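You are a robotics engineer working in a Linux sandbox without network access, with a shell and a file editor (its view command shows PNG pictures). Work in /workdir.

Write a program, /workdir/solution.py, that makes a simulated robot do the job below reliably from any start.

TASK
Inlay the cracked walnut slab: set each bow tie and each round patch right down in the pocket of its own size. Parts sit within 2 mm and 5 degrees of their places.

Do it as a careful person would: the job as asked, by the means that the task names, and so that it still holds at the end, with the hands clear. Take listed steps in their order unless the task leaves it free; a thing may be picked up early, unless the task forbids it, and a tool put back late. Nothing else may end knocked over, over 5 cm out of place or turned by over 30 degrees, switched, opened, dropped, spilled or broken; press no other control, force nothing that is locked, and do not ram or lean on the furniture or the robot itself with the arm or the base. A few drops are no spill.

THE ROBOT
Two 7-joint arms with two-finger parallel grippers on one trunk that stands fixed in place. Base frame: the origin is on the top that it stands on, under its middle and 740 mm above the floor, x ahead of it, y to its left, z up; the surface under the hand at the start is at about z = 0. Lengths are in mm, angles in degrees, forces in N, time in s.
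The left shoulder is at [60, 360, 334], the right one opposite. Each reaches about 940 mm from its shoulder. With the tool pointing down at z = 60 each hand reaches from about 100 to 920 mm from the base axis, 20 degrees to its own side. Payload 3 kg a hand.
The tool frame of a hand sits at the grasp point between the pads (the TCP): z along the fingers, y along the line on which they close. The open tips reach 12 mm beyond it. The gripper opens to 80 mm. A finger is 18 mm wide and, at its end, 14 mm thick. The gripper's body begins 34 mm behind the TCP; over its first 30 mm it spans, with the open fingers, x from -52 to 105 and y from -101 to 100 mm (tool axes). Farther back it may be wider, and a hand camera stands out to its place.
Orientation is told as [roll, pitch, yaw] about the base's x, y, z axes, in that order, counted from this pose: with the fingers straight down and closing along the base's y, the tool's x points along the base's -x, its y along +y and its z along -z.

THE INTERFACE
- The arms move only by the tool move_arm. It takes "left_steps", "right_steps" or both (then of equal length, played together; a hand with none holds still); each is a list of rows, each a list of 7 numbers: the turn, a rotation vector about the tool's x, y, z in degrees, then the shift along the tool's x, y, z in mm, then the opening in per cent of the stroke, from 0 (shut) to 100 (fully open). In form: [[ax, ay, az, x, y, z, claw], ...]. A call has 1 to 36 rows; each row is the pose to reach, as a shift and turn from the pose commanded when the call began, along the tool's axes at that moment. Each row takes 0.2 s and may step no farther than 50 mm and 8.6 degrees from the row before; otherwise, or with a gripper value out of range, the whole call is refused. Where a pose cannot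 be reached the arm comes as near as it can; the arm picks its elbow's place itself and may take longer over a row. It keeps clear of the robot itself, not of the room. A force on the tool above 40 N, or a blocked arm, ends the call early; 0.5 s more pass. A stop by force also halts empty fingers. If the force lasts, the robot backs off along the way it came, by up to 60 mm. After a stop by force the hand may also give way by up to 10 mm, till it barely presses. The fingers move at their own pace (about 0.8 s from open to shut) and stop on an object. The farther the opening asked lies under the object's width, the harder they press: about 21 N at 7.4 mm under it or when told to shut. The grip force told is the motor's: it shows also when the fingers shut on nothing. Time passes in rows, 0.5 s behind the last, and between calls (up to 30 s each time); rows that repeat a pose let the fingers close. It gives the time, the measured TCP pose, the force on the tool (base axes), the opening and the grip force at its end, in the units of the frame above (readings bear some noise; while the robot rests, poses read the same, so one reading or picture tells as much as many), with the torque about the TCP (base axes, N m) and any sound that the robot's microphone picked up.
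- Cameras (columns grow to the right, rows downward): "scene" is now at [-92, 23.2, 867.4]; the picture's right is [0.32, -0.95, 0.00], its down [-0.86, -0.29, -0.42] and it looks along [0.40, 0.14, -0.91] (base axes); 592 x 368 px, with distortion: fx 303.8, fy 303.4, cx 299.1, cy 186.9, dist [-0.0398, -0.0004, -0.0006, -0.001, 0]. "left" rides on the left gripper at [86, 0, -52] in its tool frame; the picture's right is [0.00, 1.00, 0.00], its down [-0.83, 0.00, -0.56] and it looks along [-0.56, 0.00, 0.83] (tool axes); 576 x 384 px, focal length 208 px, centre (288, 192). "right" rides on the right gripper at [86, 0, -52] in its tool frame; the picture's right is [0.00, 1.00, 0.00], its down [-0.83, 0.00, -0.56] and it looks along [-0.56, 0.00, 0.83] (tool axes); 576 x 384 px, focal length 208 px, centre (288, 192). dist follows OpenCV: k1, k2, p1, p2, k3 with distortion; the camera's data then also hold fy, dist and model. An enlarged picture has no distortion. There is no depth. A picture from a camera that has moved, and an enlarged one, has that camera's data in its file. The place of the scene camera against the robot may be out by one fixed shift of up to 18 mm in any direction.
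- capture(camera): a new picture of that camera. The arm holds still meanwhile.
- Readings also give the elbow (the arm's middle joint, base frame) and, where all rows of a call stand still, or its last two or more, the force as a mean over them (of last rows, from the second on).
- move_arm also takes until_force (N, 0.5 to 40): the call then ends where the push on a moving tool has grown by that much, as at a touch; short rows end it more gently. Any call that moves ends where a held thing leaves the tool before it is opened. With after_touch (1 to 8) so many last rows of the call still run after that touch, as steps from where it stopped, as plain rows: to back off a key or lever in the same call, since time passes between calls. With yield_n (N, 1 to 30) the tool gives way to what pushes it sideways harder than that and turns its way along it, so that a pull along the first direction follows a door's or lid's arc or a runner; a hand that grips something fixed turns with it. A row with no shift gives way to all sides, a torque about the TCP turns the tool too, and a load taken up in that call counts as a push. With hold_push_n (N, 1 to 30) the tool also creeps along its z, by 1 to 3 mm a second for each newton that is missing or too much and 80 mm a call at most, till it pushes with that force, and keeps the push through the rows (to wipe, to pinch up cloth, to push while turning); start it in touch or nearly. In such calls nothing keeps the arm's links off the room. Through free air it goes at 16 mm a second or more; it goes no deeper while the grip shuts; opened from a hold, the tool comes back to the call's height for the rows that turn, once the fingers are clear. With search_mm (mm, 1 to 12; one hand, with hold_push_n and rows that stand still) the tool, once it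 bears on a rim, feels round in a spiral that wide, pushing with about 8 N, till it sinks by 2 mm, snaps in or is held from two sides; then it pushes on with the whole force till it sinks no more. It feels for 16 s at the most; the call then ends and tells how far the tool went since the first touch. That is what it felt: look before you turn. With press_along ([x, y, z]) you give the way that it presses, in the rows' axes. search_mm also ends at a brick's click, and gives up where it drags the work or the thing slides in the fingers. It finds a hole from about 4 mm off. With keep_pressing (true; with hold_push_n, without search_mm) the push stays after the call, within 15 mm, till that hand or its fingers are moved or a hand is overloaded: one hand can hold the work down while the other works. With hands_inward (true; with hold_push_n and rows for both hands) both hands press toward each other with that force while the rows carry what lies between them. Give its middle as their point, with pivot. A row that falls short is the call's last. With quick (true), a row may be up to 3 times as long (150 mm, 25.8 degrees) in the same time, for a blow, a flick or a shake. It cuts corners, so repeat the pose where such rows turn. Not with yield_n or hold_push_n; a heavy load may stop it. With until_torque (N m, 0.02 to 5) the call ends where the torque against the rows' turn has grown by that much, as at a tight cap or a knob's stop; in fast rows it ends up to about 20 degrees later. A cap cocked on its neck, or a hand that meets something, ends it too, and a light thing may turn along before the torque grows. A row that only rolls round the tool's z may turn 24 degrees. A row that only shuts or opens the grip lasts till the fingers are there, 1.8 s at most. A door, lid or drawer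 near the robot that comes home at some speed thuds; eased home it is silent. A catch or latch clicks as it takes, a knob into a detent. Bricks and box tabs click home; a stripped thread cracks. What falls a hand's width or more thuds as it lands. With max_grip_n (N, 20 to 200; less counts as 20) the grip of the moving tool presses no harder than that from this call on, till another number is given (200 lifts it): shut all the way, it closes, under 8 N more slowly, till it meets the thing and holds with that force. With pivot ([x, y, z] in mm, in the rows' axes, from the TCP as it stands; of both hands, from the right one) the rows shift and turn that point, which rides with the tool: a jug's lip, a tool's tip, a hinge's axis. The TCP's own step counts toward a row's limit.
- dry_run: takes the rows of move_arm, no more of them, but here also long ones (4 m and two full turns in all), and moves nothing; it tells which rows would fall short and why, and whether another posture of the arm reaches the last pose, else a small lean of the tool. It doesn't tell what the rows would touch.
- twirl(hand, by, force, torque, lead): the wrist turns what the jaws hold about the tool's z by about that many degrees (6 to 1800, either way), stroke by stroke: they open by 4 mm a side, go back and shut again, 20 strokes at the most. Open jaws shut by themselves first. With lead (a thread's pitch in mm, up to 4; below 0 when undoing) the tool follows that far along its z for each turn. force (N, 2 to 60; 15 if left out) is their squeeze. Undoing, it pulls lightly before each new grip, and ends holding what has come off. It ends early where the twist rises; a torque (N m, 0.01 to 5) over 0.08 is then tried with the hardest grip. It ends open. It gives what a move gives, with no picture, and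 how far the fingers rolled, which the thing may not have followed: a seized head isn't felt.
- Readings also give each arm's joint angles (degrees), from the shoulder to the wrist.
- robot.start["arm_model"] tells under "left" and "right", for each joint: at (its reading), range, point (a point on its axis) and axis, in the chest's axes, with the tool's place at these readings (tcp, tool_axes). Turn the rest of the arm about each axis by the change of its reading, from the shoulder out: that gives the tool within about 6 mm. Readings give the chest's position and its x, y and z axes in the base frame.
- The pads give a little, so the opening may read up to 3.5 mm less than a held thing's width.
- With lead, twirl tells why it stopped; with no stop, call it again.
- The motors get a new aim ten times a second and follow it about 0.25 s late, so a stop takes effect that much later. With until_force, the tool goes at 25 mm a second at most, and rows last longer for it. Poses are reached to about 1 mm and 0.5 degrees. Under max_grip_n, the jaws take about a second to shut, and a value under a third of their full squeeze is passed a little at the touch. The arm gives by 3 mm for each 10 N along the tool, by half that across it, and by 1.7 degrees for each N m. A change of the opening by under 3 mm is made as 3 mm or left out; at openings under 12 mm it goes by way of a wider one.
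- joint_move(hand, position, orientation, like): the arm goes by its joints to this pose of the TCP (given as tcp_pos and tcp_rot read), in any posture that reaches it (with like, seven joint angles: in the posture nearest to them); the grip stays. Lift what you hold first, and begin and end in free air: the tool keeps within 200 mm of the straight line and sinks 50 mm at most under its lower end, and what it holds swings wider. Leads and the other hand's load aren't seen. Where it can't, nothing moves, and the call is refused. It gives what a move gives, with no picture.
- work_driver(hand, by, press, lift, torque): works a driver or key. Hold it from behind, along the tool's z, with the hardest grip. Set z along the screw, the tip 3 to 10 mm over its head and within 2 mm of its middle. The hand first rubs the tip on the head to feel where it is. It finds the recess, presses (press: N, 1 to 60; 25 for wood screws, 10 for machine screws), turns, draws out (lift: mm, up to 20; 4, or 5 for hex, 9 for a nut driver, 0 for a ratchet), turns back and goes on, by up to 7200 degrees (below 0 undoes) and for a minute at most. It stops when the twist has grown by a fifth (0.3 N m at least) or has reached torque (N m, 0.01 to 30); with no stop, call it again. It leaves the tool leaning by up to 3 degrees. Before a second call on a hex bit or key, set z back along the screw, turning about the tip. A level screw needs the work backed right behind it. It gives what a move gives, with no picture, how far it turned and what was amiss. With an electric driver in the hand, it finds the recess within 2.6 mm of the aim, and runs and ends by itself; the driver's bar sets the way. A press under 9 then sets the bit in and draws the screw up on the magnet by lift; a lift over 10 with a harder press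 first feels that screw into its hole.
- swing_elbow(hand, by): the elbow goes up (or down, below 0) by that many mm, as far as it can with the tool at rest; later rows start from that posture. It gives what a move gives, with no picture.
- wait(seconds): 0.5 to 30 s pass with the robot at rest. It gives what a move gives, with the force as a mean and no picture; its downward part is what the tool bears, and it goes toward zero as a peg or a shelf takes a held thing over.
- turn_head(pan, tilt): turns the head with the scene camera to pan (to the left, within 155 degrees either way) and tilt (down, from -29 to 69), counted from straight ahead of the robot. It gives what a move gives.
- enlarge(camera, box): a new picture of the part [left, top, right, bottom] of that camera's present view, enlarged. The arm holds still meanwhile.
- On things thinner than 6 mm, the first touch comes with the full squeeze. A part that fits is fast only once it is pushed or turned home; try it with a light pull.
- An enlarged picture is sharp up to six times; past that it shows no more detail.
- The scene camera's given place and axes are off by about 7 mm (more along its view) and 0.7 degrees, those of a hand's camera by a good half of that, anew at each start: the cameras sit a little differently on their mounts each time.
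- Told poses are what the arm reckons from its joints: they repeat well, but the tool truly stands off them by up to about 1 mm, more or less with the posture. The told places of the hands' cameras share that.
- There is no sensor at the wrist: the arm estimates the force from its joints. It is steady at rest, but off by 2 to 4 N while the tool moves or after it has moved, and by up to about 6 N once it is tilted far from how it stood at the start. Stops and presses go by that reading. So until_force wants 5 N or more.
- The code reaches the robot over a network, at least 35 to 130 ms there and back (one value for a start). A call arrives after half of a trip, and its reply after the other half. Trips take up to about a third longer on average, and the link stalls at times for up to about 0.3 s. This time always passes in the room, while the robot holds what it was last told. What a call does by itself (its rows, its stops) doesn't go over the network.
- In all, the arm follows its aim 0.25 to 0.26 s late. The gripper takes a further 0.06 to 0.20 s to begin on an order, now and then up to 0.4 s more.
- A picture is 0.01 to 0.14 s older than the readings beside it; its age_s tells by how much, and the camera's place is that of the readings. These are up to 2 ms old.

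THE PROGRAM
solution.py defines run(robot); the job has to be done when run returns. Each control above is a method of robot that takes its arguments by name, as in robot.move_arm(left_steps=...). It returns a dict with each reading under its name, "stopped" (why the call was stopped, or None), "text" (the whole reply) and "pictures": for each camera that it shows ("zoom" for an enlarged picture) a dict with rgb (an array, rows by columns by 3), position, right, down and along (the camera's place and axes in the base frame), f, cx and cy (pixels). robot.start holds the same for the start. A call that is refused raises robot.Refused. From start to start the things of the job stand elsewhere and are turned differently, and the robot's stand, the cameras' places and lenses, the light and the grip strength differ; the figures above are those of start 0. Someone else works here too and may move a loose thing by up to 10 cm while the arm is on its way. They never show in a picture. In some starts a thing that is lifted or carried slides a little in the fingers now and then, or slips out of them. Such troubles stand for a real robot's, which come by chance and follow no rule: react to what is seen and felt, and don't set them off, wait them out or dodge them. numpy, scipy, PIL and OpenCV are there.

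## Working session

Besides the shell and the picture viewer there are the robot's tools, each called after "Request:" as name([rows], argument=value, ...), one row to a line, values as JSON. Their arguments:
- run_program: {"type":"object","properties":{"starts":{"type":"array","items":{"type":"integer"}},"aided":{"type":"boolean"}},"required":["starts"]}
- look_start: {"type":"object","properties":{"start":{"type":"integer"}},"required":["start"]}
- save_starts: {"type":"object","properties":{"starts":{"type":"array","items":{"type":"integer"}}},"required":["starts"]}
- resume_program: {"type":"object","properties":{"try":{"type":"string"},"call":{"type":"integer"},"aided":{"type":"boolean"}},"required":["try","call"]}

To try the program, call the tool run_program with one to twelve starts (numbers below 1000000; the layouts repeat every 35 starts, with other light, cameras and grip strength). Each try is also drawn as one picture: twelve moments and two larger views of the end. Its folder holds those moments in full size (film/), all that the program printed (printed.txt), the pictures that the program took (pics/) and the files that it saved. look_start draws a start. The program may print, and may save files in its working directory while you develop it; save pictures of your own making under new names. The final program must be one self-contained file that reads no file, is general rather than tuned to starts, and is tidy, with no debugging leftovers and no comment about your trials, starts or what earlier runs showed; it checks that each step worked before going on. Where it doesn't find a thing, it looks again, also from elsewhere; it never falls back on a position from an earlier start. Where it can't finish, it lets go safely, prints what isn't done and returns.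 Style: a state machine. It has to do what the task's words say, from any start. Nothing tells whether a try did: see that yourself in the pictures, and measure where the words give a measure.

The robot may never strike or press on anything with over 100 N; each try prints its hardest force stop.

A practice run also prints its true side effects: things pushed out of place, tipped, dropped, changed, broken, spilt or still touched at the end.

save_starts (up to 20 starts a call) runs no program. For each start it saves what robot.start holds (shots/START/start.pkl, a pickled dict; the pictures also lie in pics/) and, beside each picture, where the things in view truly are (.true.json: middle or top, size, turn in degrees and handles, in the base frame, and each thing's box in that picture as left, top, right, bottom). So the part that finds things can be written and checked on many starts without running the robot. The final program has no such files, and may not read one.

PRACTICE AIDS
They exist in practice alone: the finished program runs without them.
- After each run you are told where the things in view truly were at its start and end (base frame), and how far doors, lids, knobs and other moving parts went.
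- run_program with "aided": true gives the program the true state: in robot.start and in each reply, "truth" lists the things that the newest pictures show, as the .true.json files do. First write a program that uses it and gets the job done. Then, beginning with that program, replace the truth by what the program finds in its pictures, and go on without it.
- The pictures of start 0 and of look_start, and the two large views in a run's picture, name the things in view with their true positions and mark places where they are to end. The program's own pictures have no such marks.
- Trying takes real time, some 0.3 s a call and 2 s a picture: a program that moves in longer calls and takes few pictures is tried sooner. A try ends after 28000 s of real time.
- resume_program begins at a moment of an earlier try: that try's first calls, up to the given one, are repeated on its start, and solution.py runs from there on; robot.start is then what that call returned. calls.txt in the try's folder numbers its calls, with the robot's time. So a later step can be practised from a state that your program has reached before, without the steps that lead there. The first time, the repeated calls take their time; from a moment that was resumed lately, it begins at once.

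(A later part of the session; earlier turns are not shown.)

Request:
run_program(starts=[0], aided=true)

```text
start 0: the program ran to its end; ended at 1 s after 8 calls; force stops 0; side effects: none; picture: runs/004_start0/film.png
truly, at the start (base frame, mm): maple bow tie middle [329.0, -156.0, 11.0], turned -85.0 degrees; maple bow tie middle [385.0, 467.0, 11.0], turned -55.0 degrees; maple bow tie middle [495.0, -174.0, 11.0], turned -90.0 degrees; maple bow tie middle [155.0, -148.0, 11.0], turned -109.0 degrees; maple bow tie middle [462.0, 475.0, 11.0], turned 71.0 degrees; maple bow tie middle [304.0, 474.0, 11.0], turned -118.0 degrees; maple bow tie middle [404.0, -157.0, 11.0], turned -92.0 degrees; round red patch middle [311.0, 557.0, 11.0], turned -74.0 degrees; round red patch middle [270.0, -202.0, 11.0], turned -70.0 degrees; round red patch middle [449.0, -121.0, 11.0], turned 15.0 degrees; round red patch middle [411.0, 552.0, 11.0], turned 71.0 degrees; leaflet middle [611.0, 248.0, 133.0], turned -90.0 degrees; cracked walnut slab middle [360.0, 160.0, 21.0], turned -90.0 degrees
truly, at the end (base frame, mm): maple bow tie middle [329.0, -156.0, 11.0], turned -85.0 degrees; maple bow tie middle [385.0, 467.0, 11.0], turned -55.0 degrees; maple bow tie middle [495.0, -174.0, 11.0], turned -90.0 degrees; maple bow tie middle [155.0, -148.0, 11.0], turned -109.0 degrees; maple bow tie middle [462.0, 475.0, 11.0], turned 71.0 degrees; maple bow tie middle [304.0, 474.0, 11.0], turned -118.0 degrees; maple bow tie middle [404.0, -157.0, 11.0], turned -92.0 degrees; round red patch middle [311.0, 557.0, 11.0], turned -74.0 degrees; round red patch middle [270.0, -202.0, 11.0], turned -70.0 degrees; round red patch middle [449.0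, -121.0, 11.0], turned 15.0 degrees; round red patch middle [411.0, 552.0, 11.0], turned 71.0 degrees; leaflet middle [611.0, 248.0, 133.0], turned -90.0 degrees; cracked walnut slab middle [360.0, 160.0, 21.0], turned -90.0 degrees
 21.0]}, {'name': 'maple bow tie', 'centre': [462.0, 475.0, 11.0], 'size': [60.0, 23.0, 21.0], 'yaw': 71.0, 'tilt': 0, 'foot_top_z': [0.0, 21.0]}, {'name': 'maple bow tie', 'centre': [304.0, 474.0, 11.0], 'size': [48.0, 18.0, 21.0], 'yaw': -118.0, 'tilt': 0, 'foot_top_z': [0.0, 21.0]}, {'name': 'maple bow tie', 'centre': [404.0, -157.0, 11.0], 'size': [48.0, 18.0, 21.0], 'yaw': -92.0, 'tilt': 0, 'foot_top_z': [0.0, 21.0]}, {'name': 'round red patch', 'centre': [311.0, 557.0, 11.0], 'size': [35.0, 35.0, 21.0], 'yaw': -74.0, 'tilt': 0, 'foot_top_z': [0.0, 21.0]}, {'name': 'round red patch', 'centre': [270.0, -202.0, 11.0], 'size': [30.0, 30.0, 21.0], 'yaw': -70.0, 'tilt': 0, 'foot_top_z': [0.0, 21.0]}, {'name': 'round red patch', 'centre': [449.0, -121.0, 11.0], 'size': [25.0, 25.0, 21.0], 'yaw': 15.0, 'tilt': 0, 'foot_top_z': [0.0, 21.0]}, {'name': 'round red patch', 'centre': [411.0, 552.0, 11.0], 'size': [20.0, 20.0, 21.0], 'yaw': 71.0, 'tilt': 0, 'foot_top_z': [0.0, 21.0]}, {'name': 'leaflet', 'centre': [611.0, 248.0, 133.0], 'size': [420.0, 193.0, 265.0], 'yaw': -90.0, 'tilt': 0, 'foot_top_z': [0.0, 265.0]}, {'name': 'cracked walnut slab', 'centre': [360.0, 160.0, 21.0], 'size': [470.0, 266.0, 36.0], 'yaw': -90.0, 'tilt': 0, 'foot_top_z': [3.0, 39.0]}]
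time_s: 1.3
left_tcp_pos: [461.5, 521.4, 346.3]
left_tcp_rot: [0.0, 0.0, 0.0]
left_contact_force: [-0.1, 2.2, 1.2]
left_ft_torque: [-0.29, 0.08, -0.01]
left_width: 80.0
left_gripper_force: 0.1
left_joint angles: [-21.1, -20.5, -0.8, 138.3, -0.3, 62.2, -21.6]
left_elbow: [28.0, 349.1, 658.9]
right_tcp_pos: [580.7, -30.2, 300.7]
right_tcp_rot: [-0.1, 0.1, 0.0]
right_contact_force: [0.0, 0.1, 0.0]
right_ft_torque: [0.0, 0.0, 0.0]
right_width: 80.0
right_gripper_force: 0.0
right_joint angles: [27.5, 13.4, 5.2, 105.8, -1.4, 61.0, 33.2]
right_elbow: [192.0, -283.1, 622.0]
left joints allow a turn about the tool's z of: [230.0, -150.0]
chest position: [-0.0, 0.1, 333.9]
chest axes: [[1.0, 0.0, 0.0], [0.0, 1.0, 0.0], [0.0, 0.0, 1.0]]
head pan, tilt: [18.8, 64.9]
['stopped', 'text', 'time_s', 'left_tcp_pos', 'left_tcp_rot', 'left_contact_force', 'left_ft_torque', 'left_width', 'left_gripper_force', 'left_joint angles', 'left_elbow', 'right_tcp_pos', 'right_tcp_rot', 'right_contact_force', 'right_ft_torque', 'right_width', 'right_gripper_force', 'right_joint angles', 'right_elbow', "left joints allow a turn about the tool's z of", 'chest position', 'chest axes', 'head pan, tilt', 'truth', 'pictures']
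dict_keys([])
```

```bash
cd /workdir; ls -R runs/004_start0; cat runs/004_start0/calls.txt; cut -c1-400 runs/004_start0/printed.txt | head -60
```

```text
runs/004_start0:
calls.txt
film
film.png
pics
printed.txt
solution.py

runs/004_start0/film:
00_0s.png
01_0s.png
02_0s.png
03_0s.png
04_0s.png
05_0s.png
06_1s.png
07_1s.png
08_1s.png
09_1s.png
10_1s.png
11_1s.png

runs/004_start0/pics:
000_left.json
000_left.png
000_right.json
000_right.png
000_scene.json
000_scene.png
001_zoom.json
001_zoom.png
002_zoom.json
002_zoom.png
003_zoom.json
003_zoom.png
004_zoom.json
004_zoom.png
005_zoom.json
005_zoom.png
006_zoom.json
006_zoom.png
007_zoom.json
007_zoom.png
1 0.1 s enlarge
2 0.1 s enlarge
3 0.2 s enlarge
4 0.3 s enlarge
5 0.3 s enlarge
6 0.4 s enlarge
7 0.5 s enlarge
8 1.3 s move_arm
[{'name': 'maple bow tie', 'centre': [329.0, -156.0, 11.0], 'size': [96.0, 36.0, 21.0], 'yaw': -85.0, 'tilt': 0, 'foot_top_z': [0.0, 21.0]}, {'name': 'maple bow tie', 'centre': [385.0, 467.0, 11.0], 'size': [72.0, 27.0, 21.0], 'yaw': -55.0, 'tilt': 0, 'foot_top_z': [0.0, 21.0]}, {'name': 'maple bow tie', 'centre': [495.0, -174.0, 11.0], 'size': [72.0, 27.0, 21.0], 'yaw': -90.0, 'tilt': 0, 'foot_to
2.80 times; it has an f, cx and cy of its own
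{'position': array([-92. ,  23.2, 867.4]), 'right': array([ 0.3227, -0.9465,  0.    ]), 'down': array([-0.8572, -0.2922, -0.4241]), 'along': array([ 0.4014,  0.1368, -0.9056]), 'f': 850.4, 'cx': 278.5, 'cy': 518.6, 'age_s': 0.031} (373, 592, 3)
{'position': array([-92. ,  23.2, 867.4]), 'right': array([ 0.3227, -0.9465,  0.    ]), 'down': array([-0.8572, -0.2922, -0.4241]), 'along': array([ 0.4014,  0.1368, -0.9056]), 'f': 937.8, 'cx': 285.0, 'cy': 254.7, 'age_s': 0.045} (373, 592, 3)
{'position': array([-92. ,  23.2, 867.4]), 'right': array([ 0.3227, -0.9465,  0.    ]), 'down': array([-0.8572, -0.2922, -0.4241]), 'along': array([ 0.4014,  0.1368, -0.9056]), 'f': 1734.3, 'cx': 497.1, 'cy': 412.5, 'age_s': 0.038} (373, 592, 3)
{'position': array([-92. ,  23.2, 867.4]), 'right': array([ 0.3227, -0.9465,  0.    ]), 'down': array([-0.8572, -0.2922, -0.4241]), 'along': array([ 0.4014,  0.1368, -0.9056]), 'f': 1610.9, 'cx': 83.0, 'cy': 223.4, 'age_s': 0.051} (373, 592, 3)
{'position': array([494.3, -29.3, 352.8]), 'right': array([-1.e-04,  1.e+00, -8.e-04]), 'down': array([8.275e-01, 5.000e-04, 5.615e-01]), 'along': array([ 5.615e-01, -6.000e-04, -8.275e-01]), 'f': 319.5, 'cx': 133.6, 'cy': 202.8, 'age_s': 0.034} (384, 576, 3)
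{'position': array([376.5, 521.9, 388.9]), 'right': array([ 6.e-04,  1.e+00, -1.e-04]), 'down': array([ 8.267e-01, -5.000e-04,  5.627e-01]), 'along': array([ 5.627e-01, -4.000e-04, -8.267e-01]), 'f': 544.6, 'cx': 754.0, 'cy': 502.7, 'age_s': 0.039} (384, 576, 3)
{'position': array([376.5, 521.9, 388.9]), 'right': array([ 6.e-04,  1.e+00, -1.e-04]), 'down': array([ 8.267e-01, -5.000e-04,  5.627e-01]), 'along': array([ 5.627e-01, -4.000e-04, -8.267e-01]), 'f': 726.1, 'cx': 333.4, 'cy': 600.4, 'age_s': 0.033} (384, 576, 3)
3.49 times; it has an f, cx and cy of its own
[{'name': 'maple bow tie', 'centre': [329.0, -156.0, 11.0], 'size': [96.0, 36.0, 21.0], 'yaw': -85.0, 'tilt': 0, 'foot_top_z': [0.0, 21.0]}, {'name': 'maple bow tie', 'centre': [385.0, 467.0, 11.0], 'size': [72.0, 27.0, 21.0], 'yaw': -55.0, 'tilt': 0, 'foot_top_z': [0.0, 21.0]}, {'name': 'maple bow tie', 'centre': [495.0, -174.0, 11.0], 'size': [72.0, 27.0, 21.0], 'yaw': -90.0, 'tilt': 0, 'foot_to
time_s: 1.3
left_tcp_pos: [461.5, 521.4, 346.3]
left_tcp_rot: [0.0, 0.0, 0.0]
left_contact_force: [-0.1, 2.2, 1.2]
left_ft_torque: [-0.29, 0.08, -0.01]
left_width: 80.0
left_gripper_force: 0.1
left_joint angles: [-21.1, -20.5, -0.8, 138.3, -0.3, 62.2, -21.6]
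left_elbow: [28.0, 349.1, 658.9]
right_tcp_pos: [580.7, -30.2, 300.7]
right_tcp_rot: [-0.1, 0.1, 0.0]
right_contact_force: [0.0, 0.1, 0.0]
right_ft_torque: [0.0, 0.0, 0.0]
right_width: 80.0
right_gripper_force: 0.0
right_joint angles: [27.5, 13.4, 5.2, 105.8, -1.4, 61.0, 33.2]
right_elbow: [192.0, -283.1, 622.0]
left joints allow a turn about the tool's z of: [230.0, -150.0]
chest position: [-0.0, 0.1, 333.9]
chest axes: [[1.0, 0.0, 0.0], [0.0, 1.0, 0.0], [0.0, 0.0, 1.0]]
head pan, tilt: [18.8, 64.9]
['stopped', 'text', 'time_s', 'left_tcp_pos', 'left_tcp_rot', 'left_contact_force', 'left_ft_torque', 'left_width', 'left_gripper_force', 'left_joint angles', 'left_elbow', 'right_tcp_pos', 'right_tcp_rot', 'right_contact_force', 'right_ft_torque', 'right_width', 'right_gripper_force', 'right_joint angles', 'right_elbow', "left joints allow a turn about the tool's z of", 'chest position', 'chest a
dict_keys([])
```

View /workdir/runs/004_start0/pics/001_zoom.png

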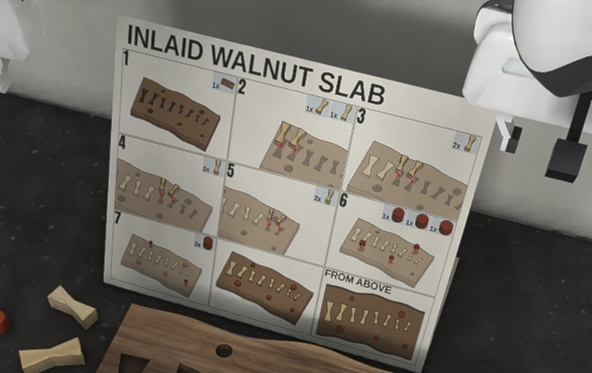

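View /workdir/runs/004_start0/pics/002_zoom.png

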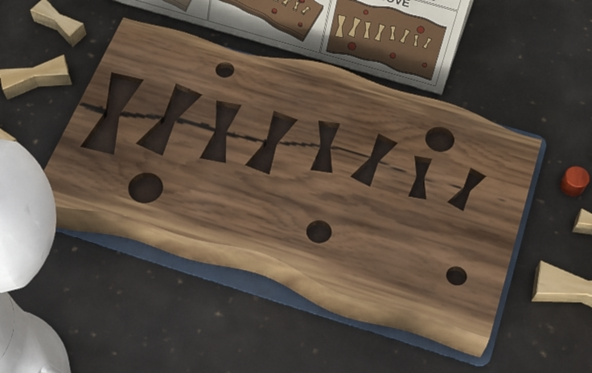

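View /workdir/runs/004_start0/pics/006_zoom.png

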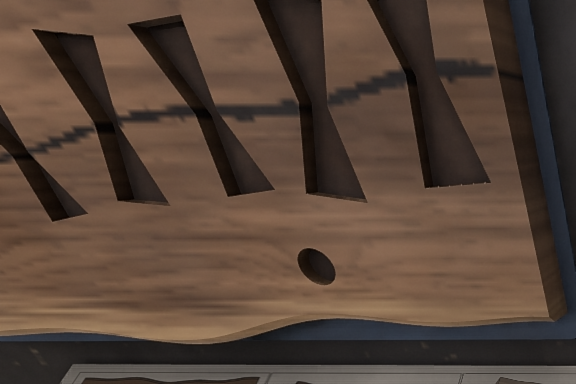

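View /workdir/runs/004_start0/pics/007_zoom.png

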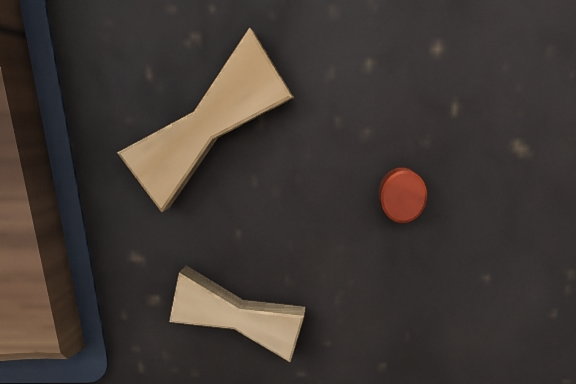

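View /workdir/runs/004_start0/film.png

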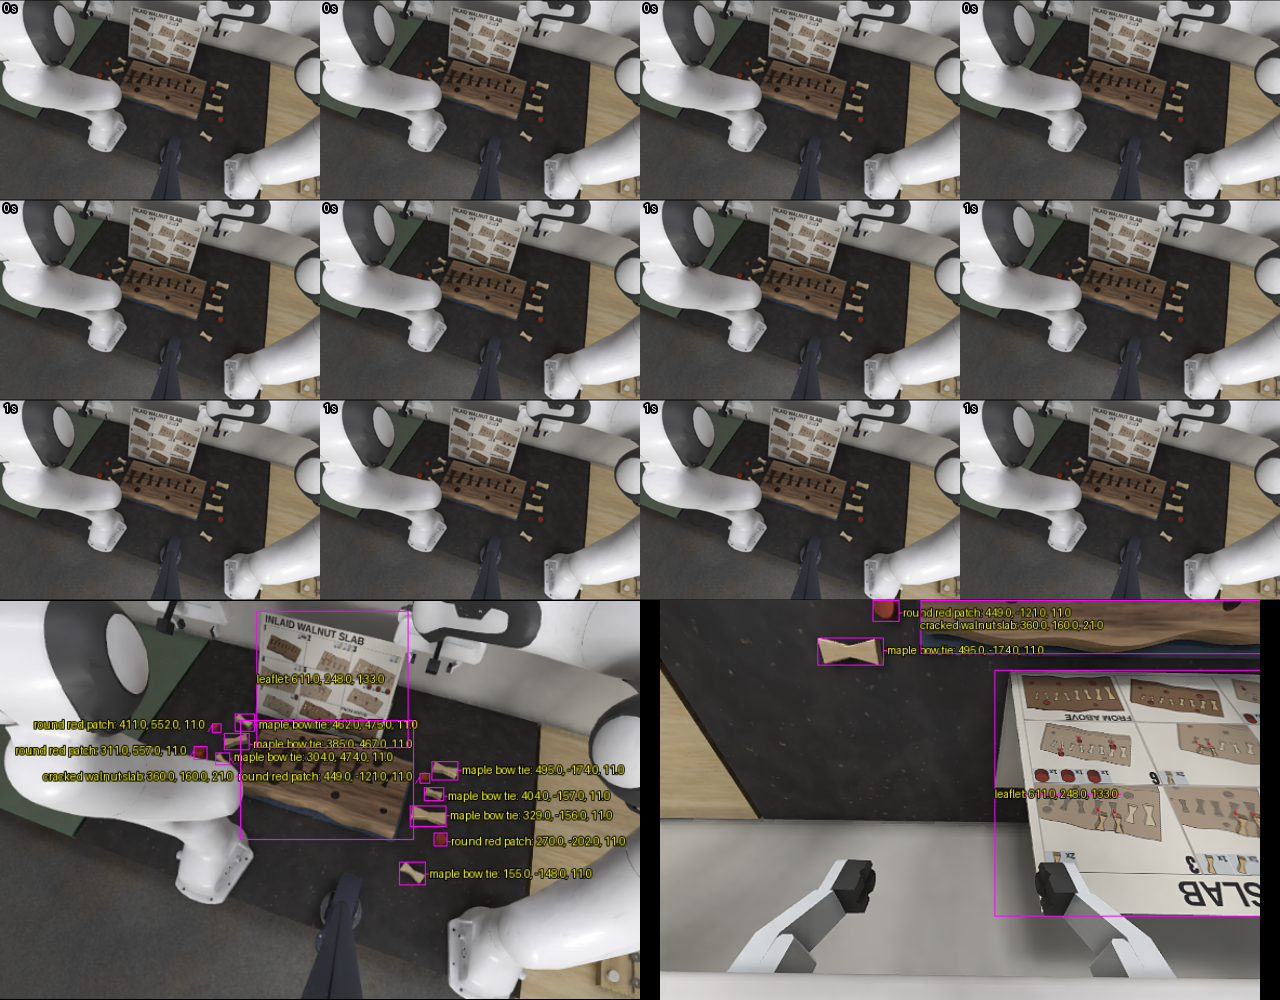

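```bash
cd /workdir; mkdir -p tmp; python3 -c "
import pickle,numpy as np,cv2
for k,rng in enumerate([range(0,12),range(12,24),range(24,35)]):
    ims=[]
    for s in rng:
        d=pickle.load(open(f'shots/{s}/start.pkl','rb'))
        im=d['pictures']['scene']['rgb'].copy()
        cv2.putText(im,str(s),(5,25),0,0.8,(255,255,0),2)
        ims.append(im)
    while len(ims)<12: ims.append(ims[-1]*0)
    M=np.vstack([np.hstack(ims[i*3:i*3+3]) for i in range(4)])
    cv2.imwrite(f'tmp/m{k}.png',M[:,:,::-1])
"
```

```text
(no output)
```

View /workdir/tmp/m0.png

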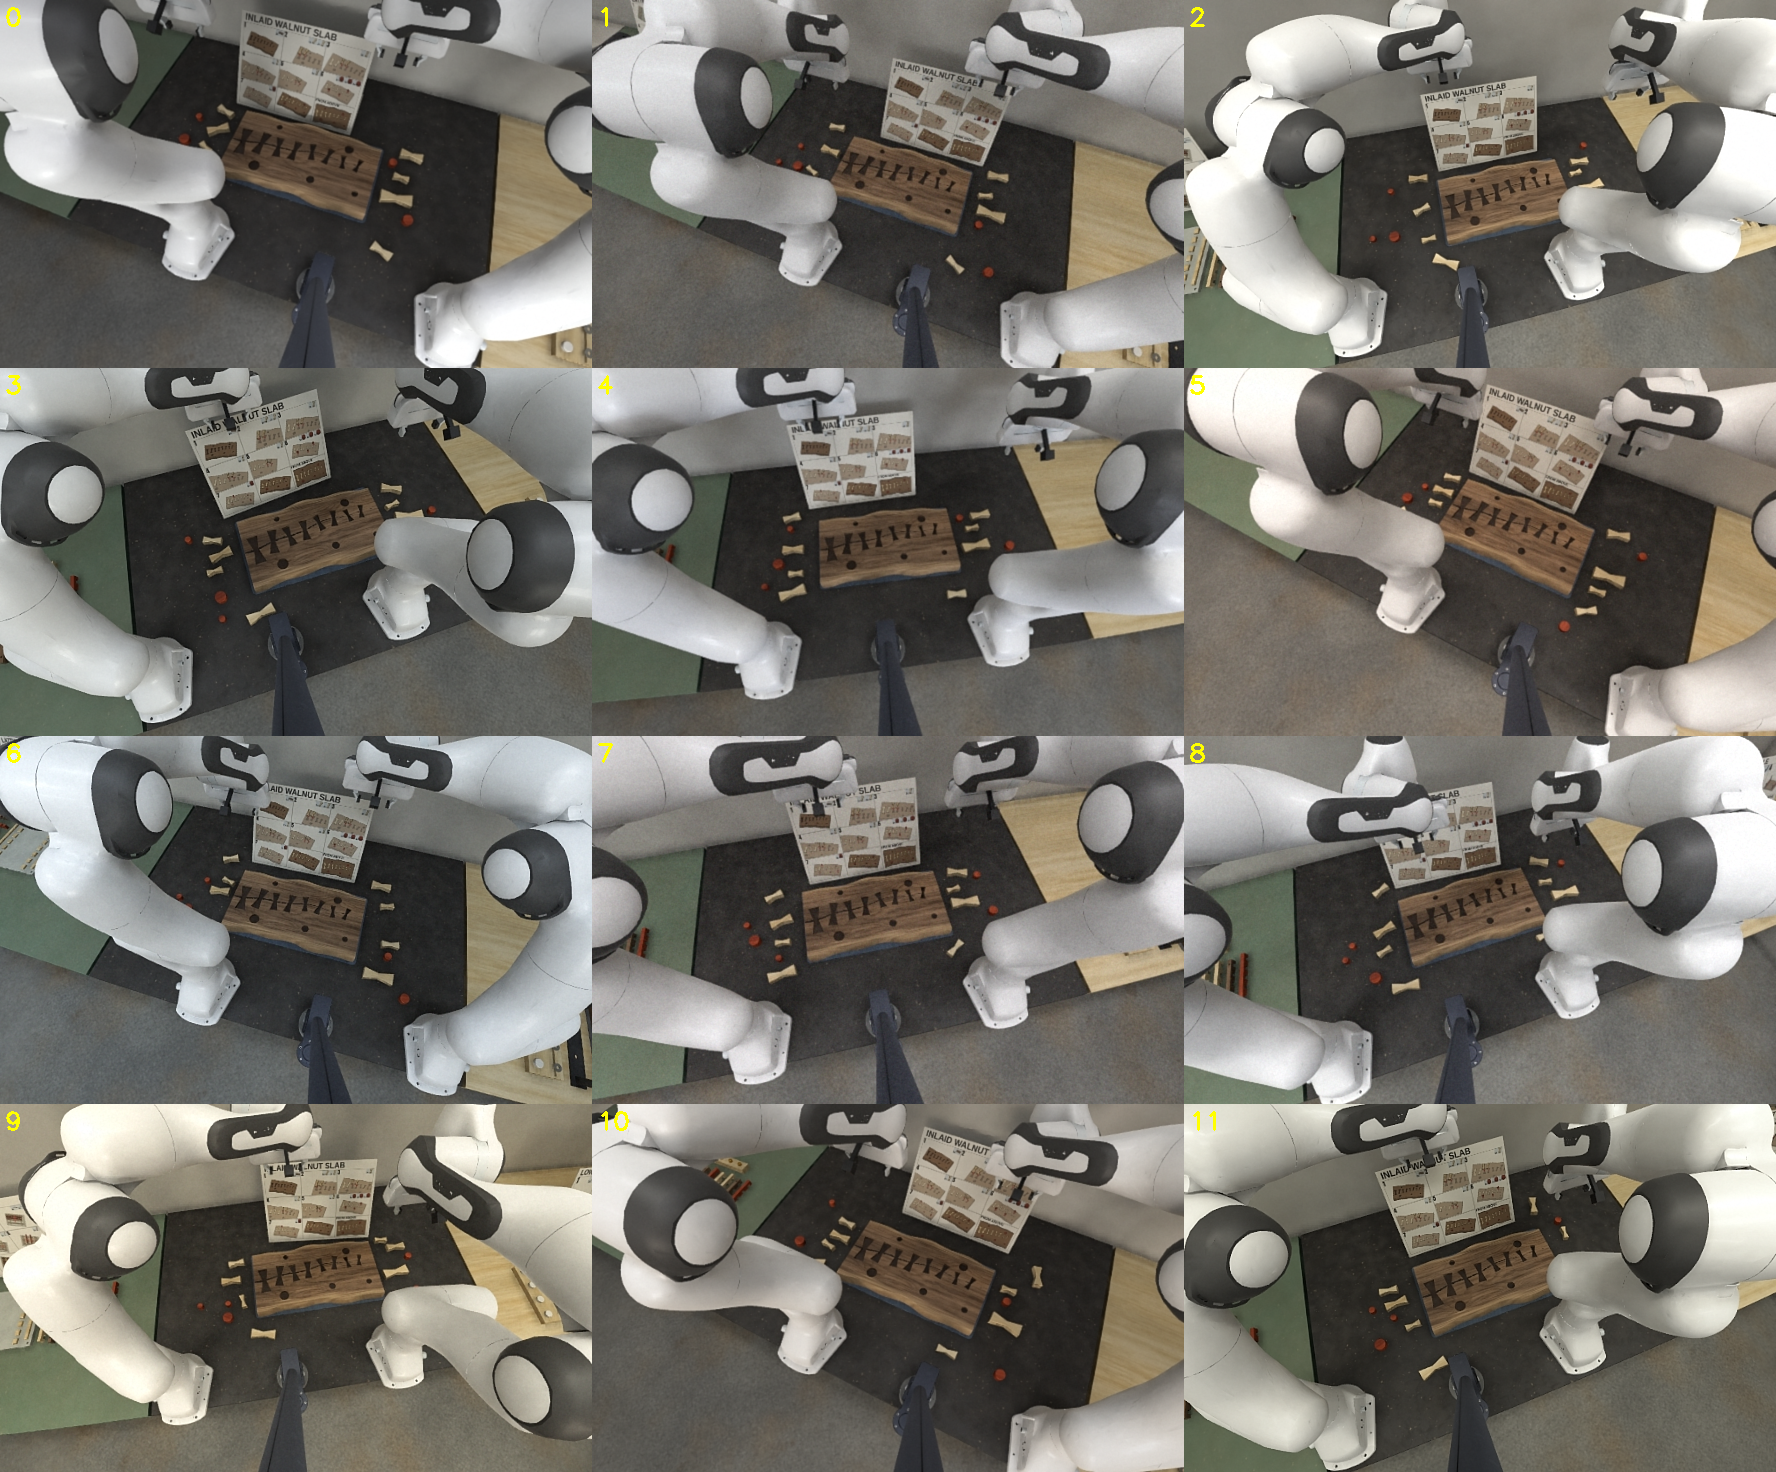

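View /workdir/tmp/m1.png

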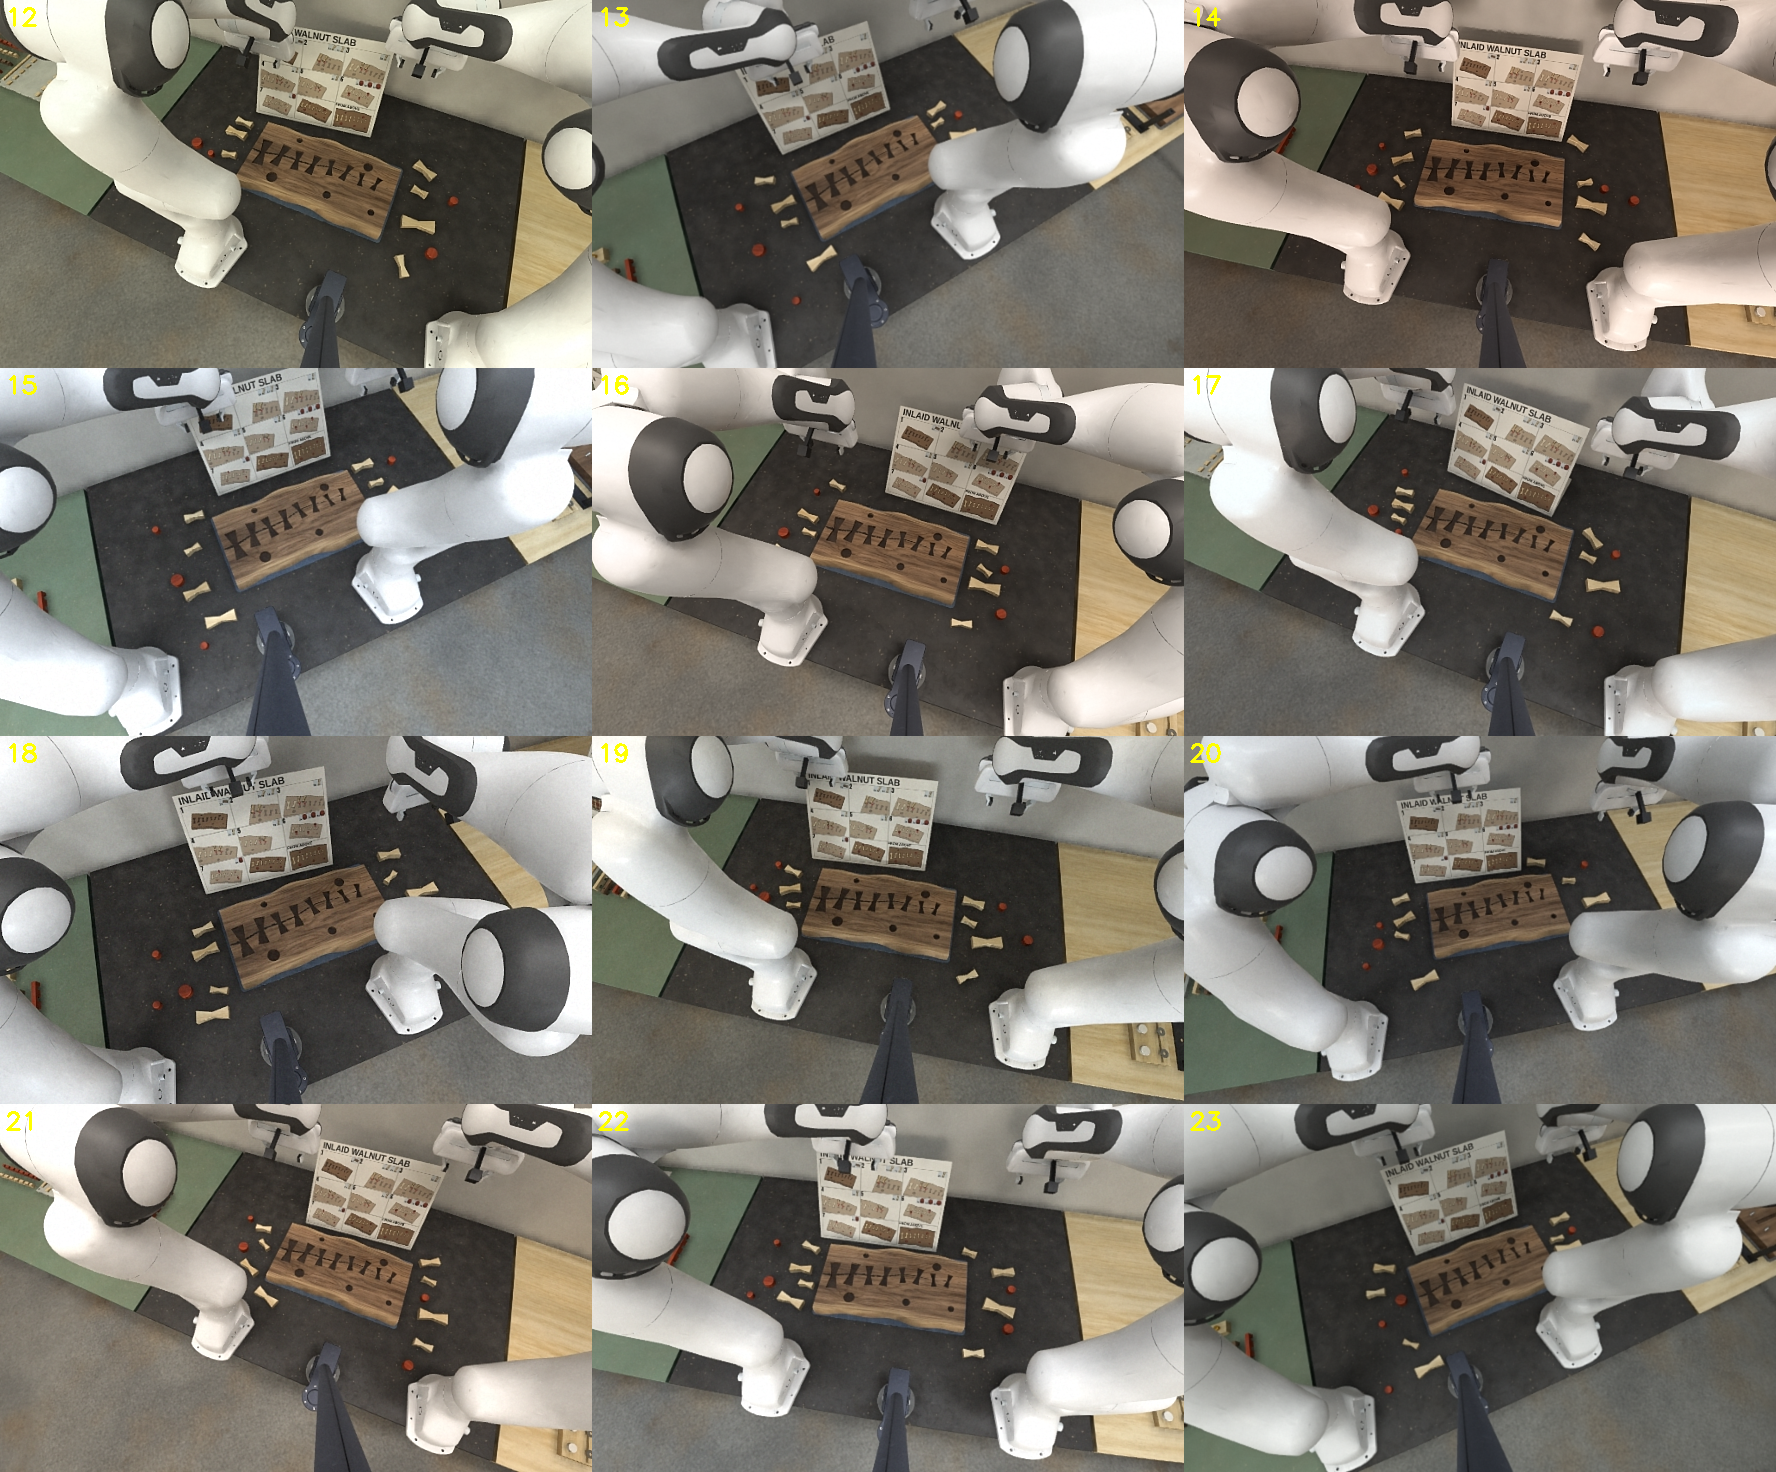

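```bash
cd /workdir; mkdir -p dev; cat > dev/base.py <<'EOF'
import numpy as np, pickle, time, os
from scipy.spatial.transform import Rotation as Rot
R0=np.diag([-1.,1.,-1.])
def rpy(r): return Rot.from_euler('xyz',r,degrees=True).as_matrix()@R0
def down(yaw,pitch=0,roll=0):
    return Rot.from_euler('z',yaw,degrees=True).as_matrix()@Rot.from_euler('xy',[roll,pitch],degrees=True).as_matrix()@R0
class Bot:
    def __init__(s,robot):
        s.r=robot; s.last=dict(robot.start); s.claw={'left':100,'right':100}; s.pics=[]
    def upd(s,r):
        s.last.update({k:v for k,v in r.items() if k!='pictures'}); return r
    def pose(s,h): return np.array(s.last[h+'_tcp_pos'],float), rpy(s.last[h+'_tcp_rot'])
    def rows(s,h,p,R,claw=None,step=45,ang=8):
        p0,Ra=s.pose(h)
        if claw is None: claw=s.claw[h]
        if R is None: R=Ra
        d=Ra.T@(np.array(p,float)-p0); w=Rot.from_matrix(Ra.T@R).as_rotvec(degrees=True)
        n=max(1,int(np.ceil(max(np.linalg.norm(d)/step,np.linalg.norm(w)/ang))))
        return [[*map(float,w*k/n),*map(float,d*k/n),claw] for k in range(1,n+1)]
    def go(s,h,p,R=None,claw=None,step=45,**kw):
        if claw is not None: s.claw[h]=claw
        while True:
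            rows=s.rows(h,p,R,claw,step)
            r=s.upd(s.r.move_arm(**{h+'_steps':rows[:36]},**kw))
            if len(rows)<=36 or r['stopped']: break
        print(h,'go',np.round(p,1),'->',r[h+'_tcp_pos'],r[h+'_tcp_rot'],'F',r[h+'_contact_force'],'w',r[h+'_width'],r[h+'_gripper_force'],r['stopped'],'q',r[h+'_joint angles'],'t',r['time_s'])
        extra=[l for l in r['text'].split('\n') if not l.startswith(('left_','right_','chest','head','time_s','left joints','right joints'))]
        if extra: print('   ',extra)
        return r
    def shot(s,cam,box=None,tag=''):
        r=s.r.capture(camera=cam) if box is None else s.r.enlarge(camera=cam,box=[int(b) for b in box])
        p=dict(r['pictures']['zoom' if box is not None else cam]); p['cam']=cam; p['tag']=tag; p['box']=box
        p['read']={k:v for k,v in s.last.items() if k.startswith(cam+'_')}; p['truth']=r.get('truth')
        s.pics.append(p); return p
    def save(s): pickle.dump(s.pics,open('pics.pkl','wb'))
EOF
cat > dev/e1.py <<'EOF'
def run(robot):
    print(os.getcwd(), os.path.exists('/workdir/dev/base.py'))
    b=Bot(robot)
    b.go('left',[250,650,380],down(40))
    b.go('right',[350,-190,300],down(0))
    r=robot.capture(camera='scene'); print(r.keys(), r['text'])
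    for p,yaw in [([54,181,25],0),([54,181,25],90),([54,181,25],180),([127,71,25],90),([127,71,25],0),([80,77,25],90),([80,77,25],-90),([177,277,25],90)]:
        rows=b.rows('right',np.array(p)+[150,0,150],down(yaw*0.99),step=1000,ang=180)+b.rows('right',np.array(p)+[0,0,150],down(yaw*0.99),step=1000,ang=180)+b.rows('right',p,down(yaw*0.99),step=1000,ang=180)
        t=time.time();r=robot.dry_run(right_steps=rows); print('right',p,yaw,r, time.time()-t)
    b.go('right',[250,-650,380],down(-40))
    b.go('left',[300,150,300],down(0))
    for p,yaw in [([54,181,25],0),([54,181,25],-90),([54,181,25],-180),([127,71,25],90),([127,71,25],-90),([80,77,25],90),([80,77,25],-90),([177,277,25],-45)]:
        rows=b.rows('left',np.array(p)+[150,0,150],down(yaw*0.99),step=1000,ang=180)+b.rows('left',np.array(p)+[0,0,150],down(yaw*0.99),step=1000,ang=180)+b.rows('left',p,down(yaw*0.99),step=1000,ang=180)
        t=time.time();r=robot.dry_run(left_steps=rows); print('left',p,yaw,r['text'], time.time()-t)
    b.go('left',[300,150,300],down(-90))
    b.shot('left')
    b.go('left',[250,150,250],down(-150))
    b.shot('left')
    b.go('left',[250,50,250],down(-179))
    b.shot('left')
    b.shot('scene')
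    b.save()
EOF
cat dev/base.py dev/e1.py > solution.py
```

```text
(no output)
```

Request:
run_program(starts=[13], aided=true)

```text
start 13: the program ran to its end; ended at 22 s after 28 calls; force stops 0; side effects: none; picture: runs/005_start13/film.png
truly, at the start (base frame, mm): maple bow tie middle [280.0, -535.0, 11.0], turned -108.0 degrees; maple bow tie middle [127.0, 71.0, 11.0], turned -83.0 degrees; maple bow tie middle [343.0, 111.0, 11.0], turned -88.0 degrees; maple bow tie middle [423.0, -513.0, 11.0], turned -76.0 degrees; maple bow tie middle [451.0, 137.0, 11.0], turned -115.0 degrees; maple bow tie middle [276.0, 116.0, 11.0], turned -104.0 degrees; maple bow tie middle [368.0, -482.0, 11.0], turned -80.0 degrees; round red patch middle [240.0, 228.0, 11.0], turned -119.0 degrees; round red patch middle [362.0, -569.0, 11.0], turned 24.0 degrees; round red patch middle [401.0, 240.0, 11.0], turned 96.0 degrees; round red patch middle [54.0, 181.0, 11.0], turned 161.0 degrees; leaflet middle [614.0, -160.0, 133.0], turned -91.0 degrees; cracked walnut slab middle [310.0, -190.0, 21.0], turned -90.0 degrees
truly, at the end (base frame, mm): maple bow tie middle [280.0, -535.0, 11.0], turned -108.0 degrees; maple bow tie middle [127.0, 71.0, 11.0], turned -83.0 degrees; maple bow tie middle [343.0, 111.0, 11.0], turned -88.0 degrees; maple bow tie middle [423.0, -513.0, 11.0], turned -76.0 degrees; maple bow tie middle [141.0, -523.0, 11.0], turned -50.0 degrees; maple bow tie middle [276.0, 116.0, 11.0], turned -104.0 degrees; maple bow tie middle [368.0, -482.0, 11.0], turned -80.0 degrees; round red patch middle [240.0, 228.0, 11.0], turned -119.0 degrees; round red patch middle [125.0, -598.0, 11.0], turned 59.0 degrees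; round red patch middle [362.0, -569.0, 11.0], turned 24.0 degrees; round red patch middle [54.0, 181.0, 11.0], turned 161.0 degrees; cracked walnut slab middle [310.0, -190.0, 21.0], turned -90.0 degrees; leaflet middle [614.0, -160.0, 133.0], turned -91.0 degrees
, -0.6, -0.9] w 80.1 0.0 None q [-36.2, -39.8, -17.7, 146.8, -11.3, 72.6, -6.4] t 10.5
left go [300 150 300] -> [300.6, 149.0, 301.5] [0.1, -0.2, 0.2] F [0.8, -0.4, 0.8] w 80.1 0.1 None q [7.1, -47.4, 32.9, 159.1, 25.9, 65.5, 19.7] t 14.2
left [54, 181, 25] 0 left hand would fall short: row 1, 2, 3 (row 1: joint 2, 4 at its end (1 is at the shoulder); short by 29.0 mm and 0.0 degrees; no clear posture reaches the last pose from here; it does with the tool turned by [30.0, 0.0, 0.0] degrees about the base axes) 1.0974926948547363
left [54, 181, 25] -90 left hand would fall short: row 1, 2, 3 (row 1: joint 2, 4 at its end (1 is at the shoulder); short by 29.0 mm and 15.0 degrees; no clear posture reaches the last pose from here; it does with the tool turned by [30.0, 0.0, 0.0] degrees about the base axes) 0.4792637825012207
left [54, 181, 25] -180 left hand would fall short: row 1, 2, 3 (row 1: joint 2, 4 at its end (1 is at the shoulder); short by 28.0 mm and 28.0 degrees; no clear posture reaches the last pose from here; it does with the tool turned by [30.0, 1.0, 0.0] degrees about the base axes) 0.7838423252105713
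left [127, 71, 25] 90 left hand would fall short: row 3 (row 3: the arm would meet the robot's body; short by 84.0 mm and 0.0 degrees; another posture of the arm reaches the last pose) 0.826871395111084
left [127, 71, 25] -90 every row is in reach 0.2103126049041748
left [80, 77, 25] 90 left hand would fall short: row 2, 3 (row 2: joint 7 at its end (1 is at the shoulder); short by 19.0 mm and 0.0 degrees; another posture of the arm reaches the last pose) 0.6707355976104736
left [80, 77, 25] -90 left hand would fall short: row 3 (row 3: joint 4 at its end (1 is at the shoulder); short by 43.0 mm and 0.0 degrees; another posture of the arm reaches the last pose) 0.7975823879241943
left [177, 277, 25] -45 left hand would fall short: row 2, 3 (row 2: the arm would meet the robot's body; short by 125.0 mm and 0.0 degrees; no clear posture reaches the last pose from here) 0.4541487693786621
left go [300 150 300] -> [300.6, 150.0, 300.1] [-0.1, -0.4, -90.3] F [0.2, -1.0, -0.3] w 80.1 0.1 None q [26.9, -41.7, 13.9, 160.4, 10.9, 60.7, -58.3] t 17.9
left go [250 150 250] -> [249.3, 150.0, 249.3] [-0.1, 0.0, -150.3] F [0.8, 0.2, 0.1] w 80.1 0.1 None q [43.5, -44.8, 5.3, 170.9, 4.5, 54.0, -105.7] t 20.1
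left go [250  50 250] -> [251.3, 49.8, 249.9] [-0.1, 0.2, -178.7] F [0.0, 0.6, 0.8] w 80.1 0.1 None q [53.1, -25.9, 5.5, 158.1, 3.0, 47.8, -122.6] t 21.7
```

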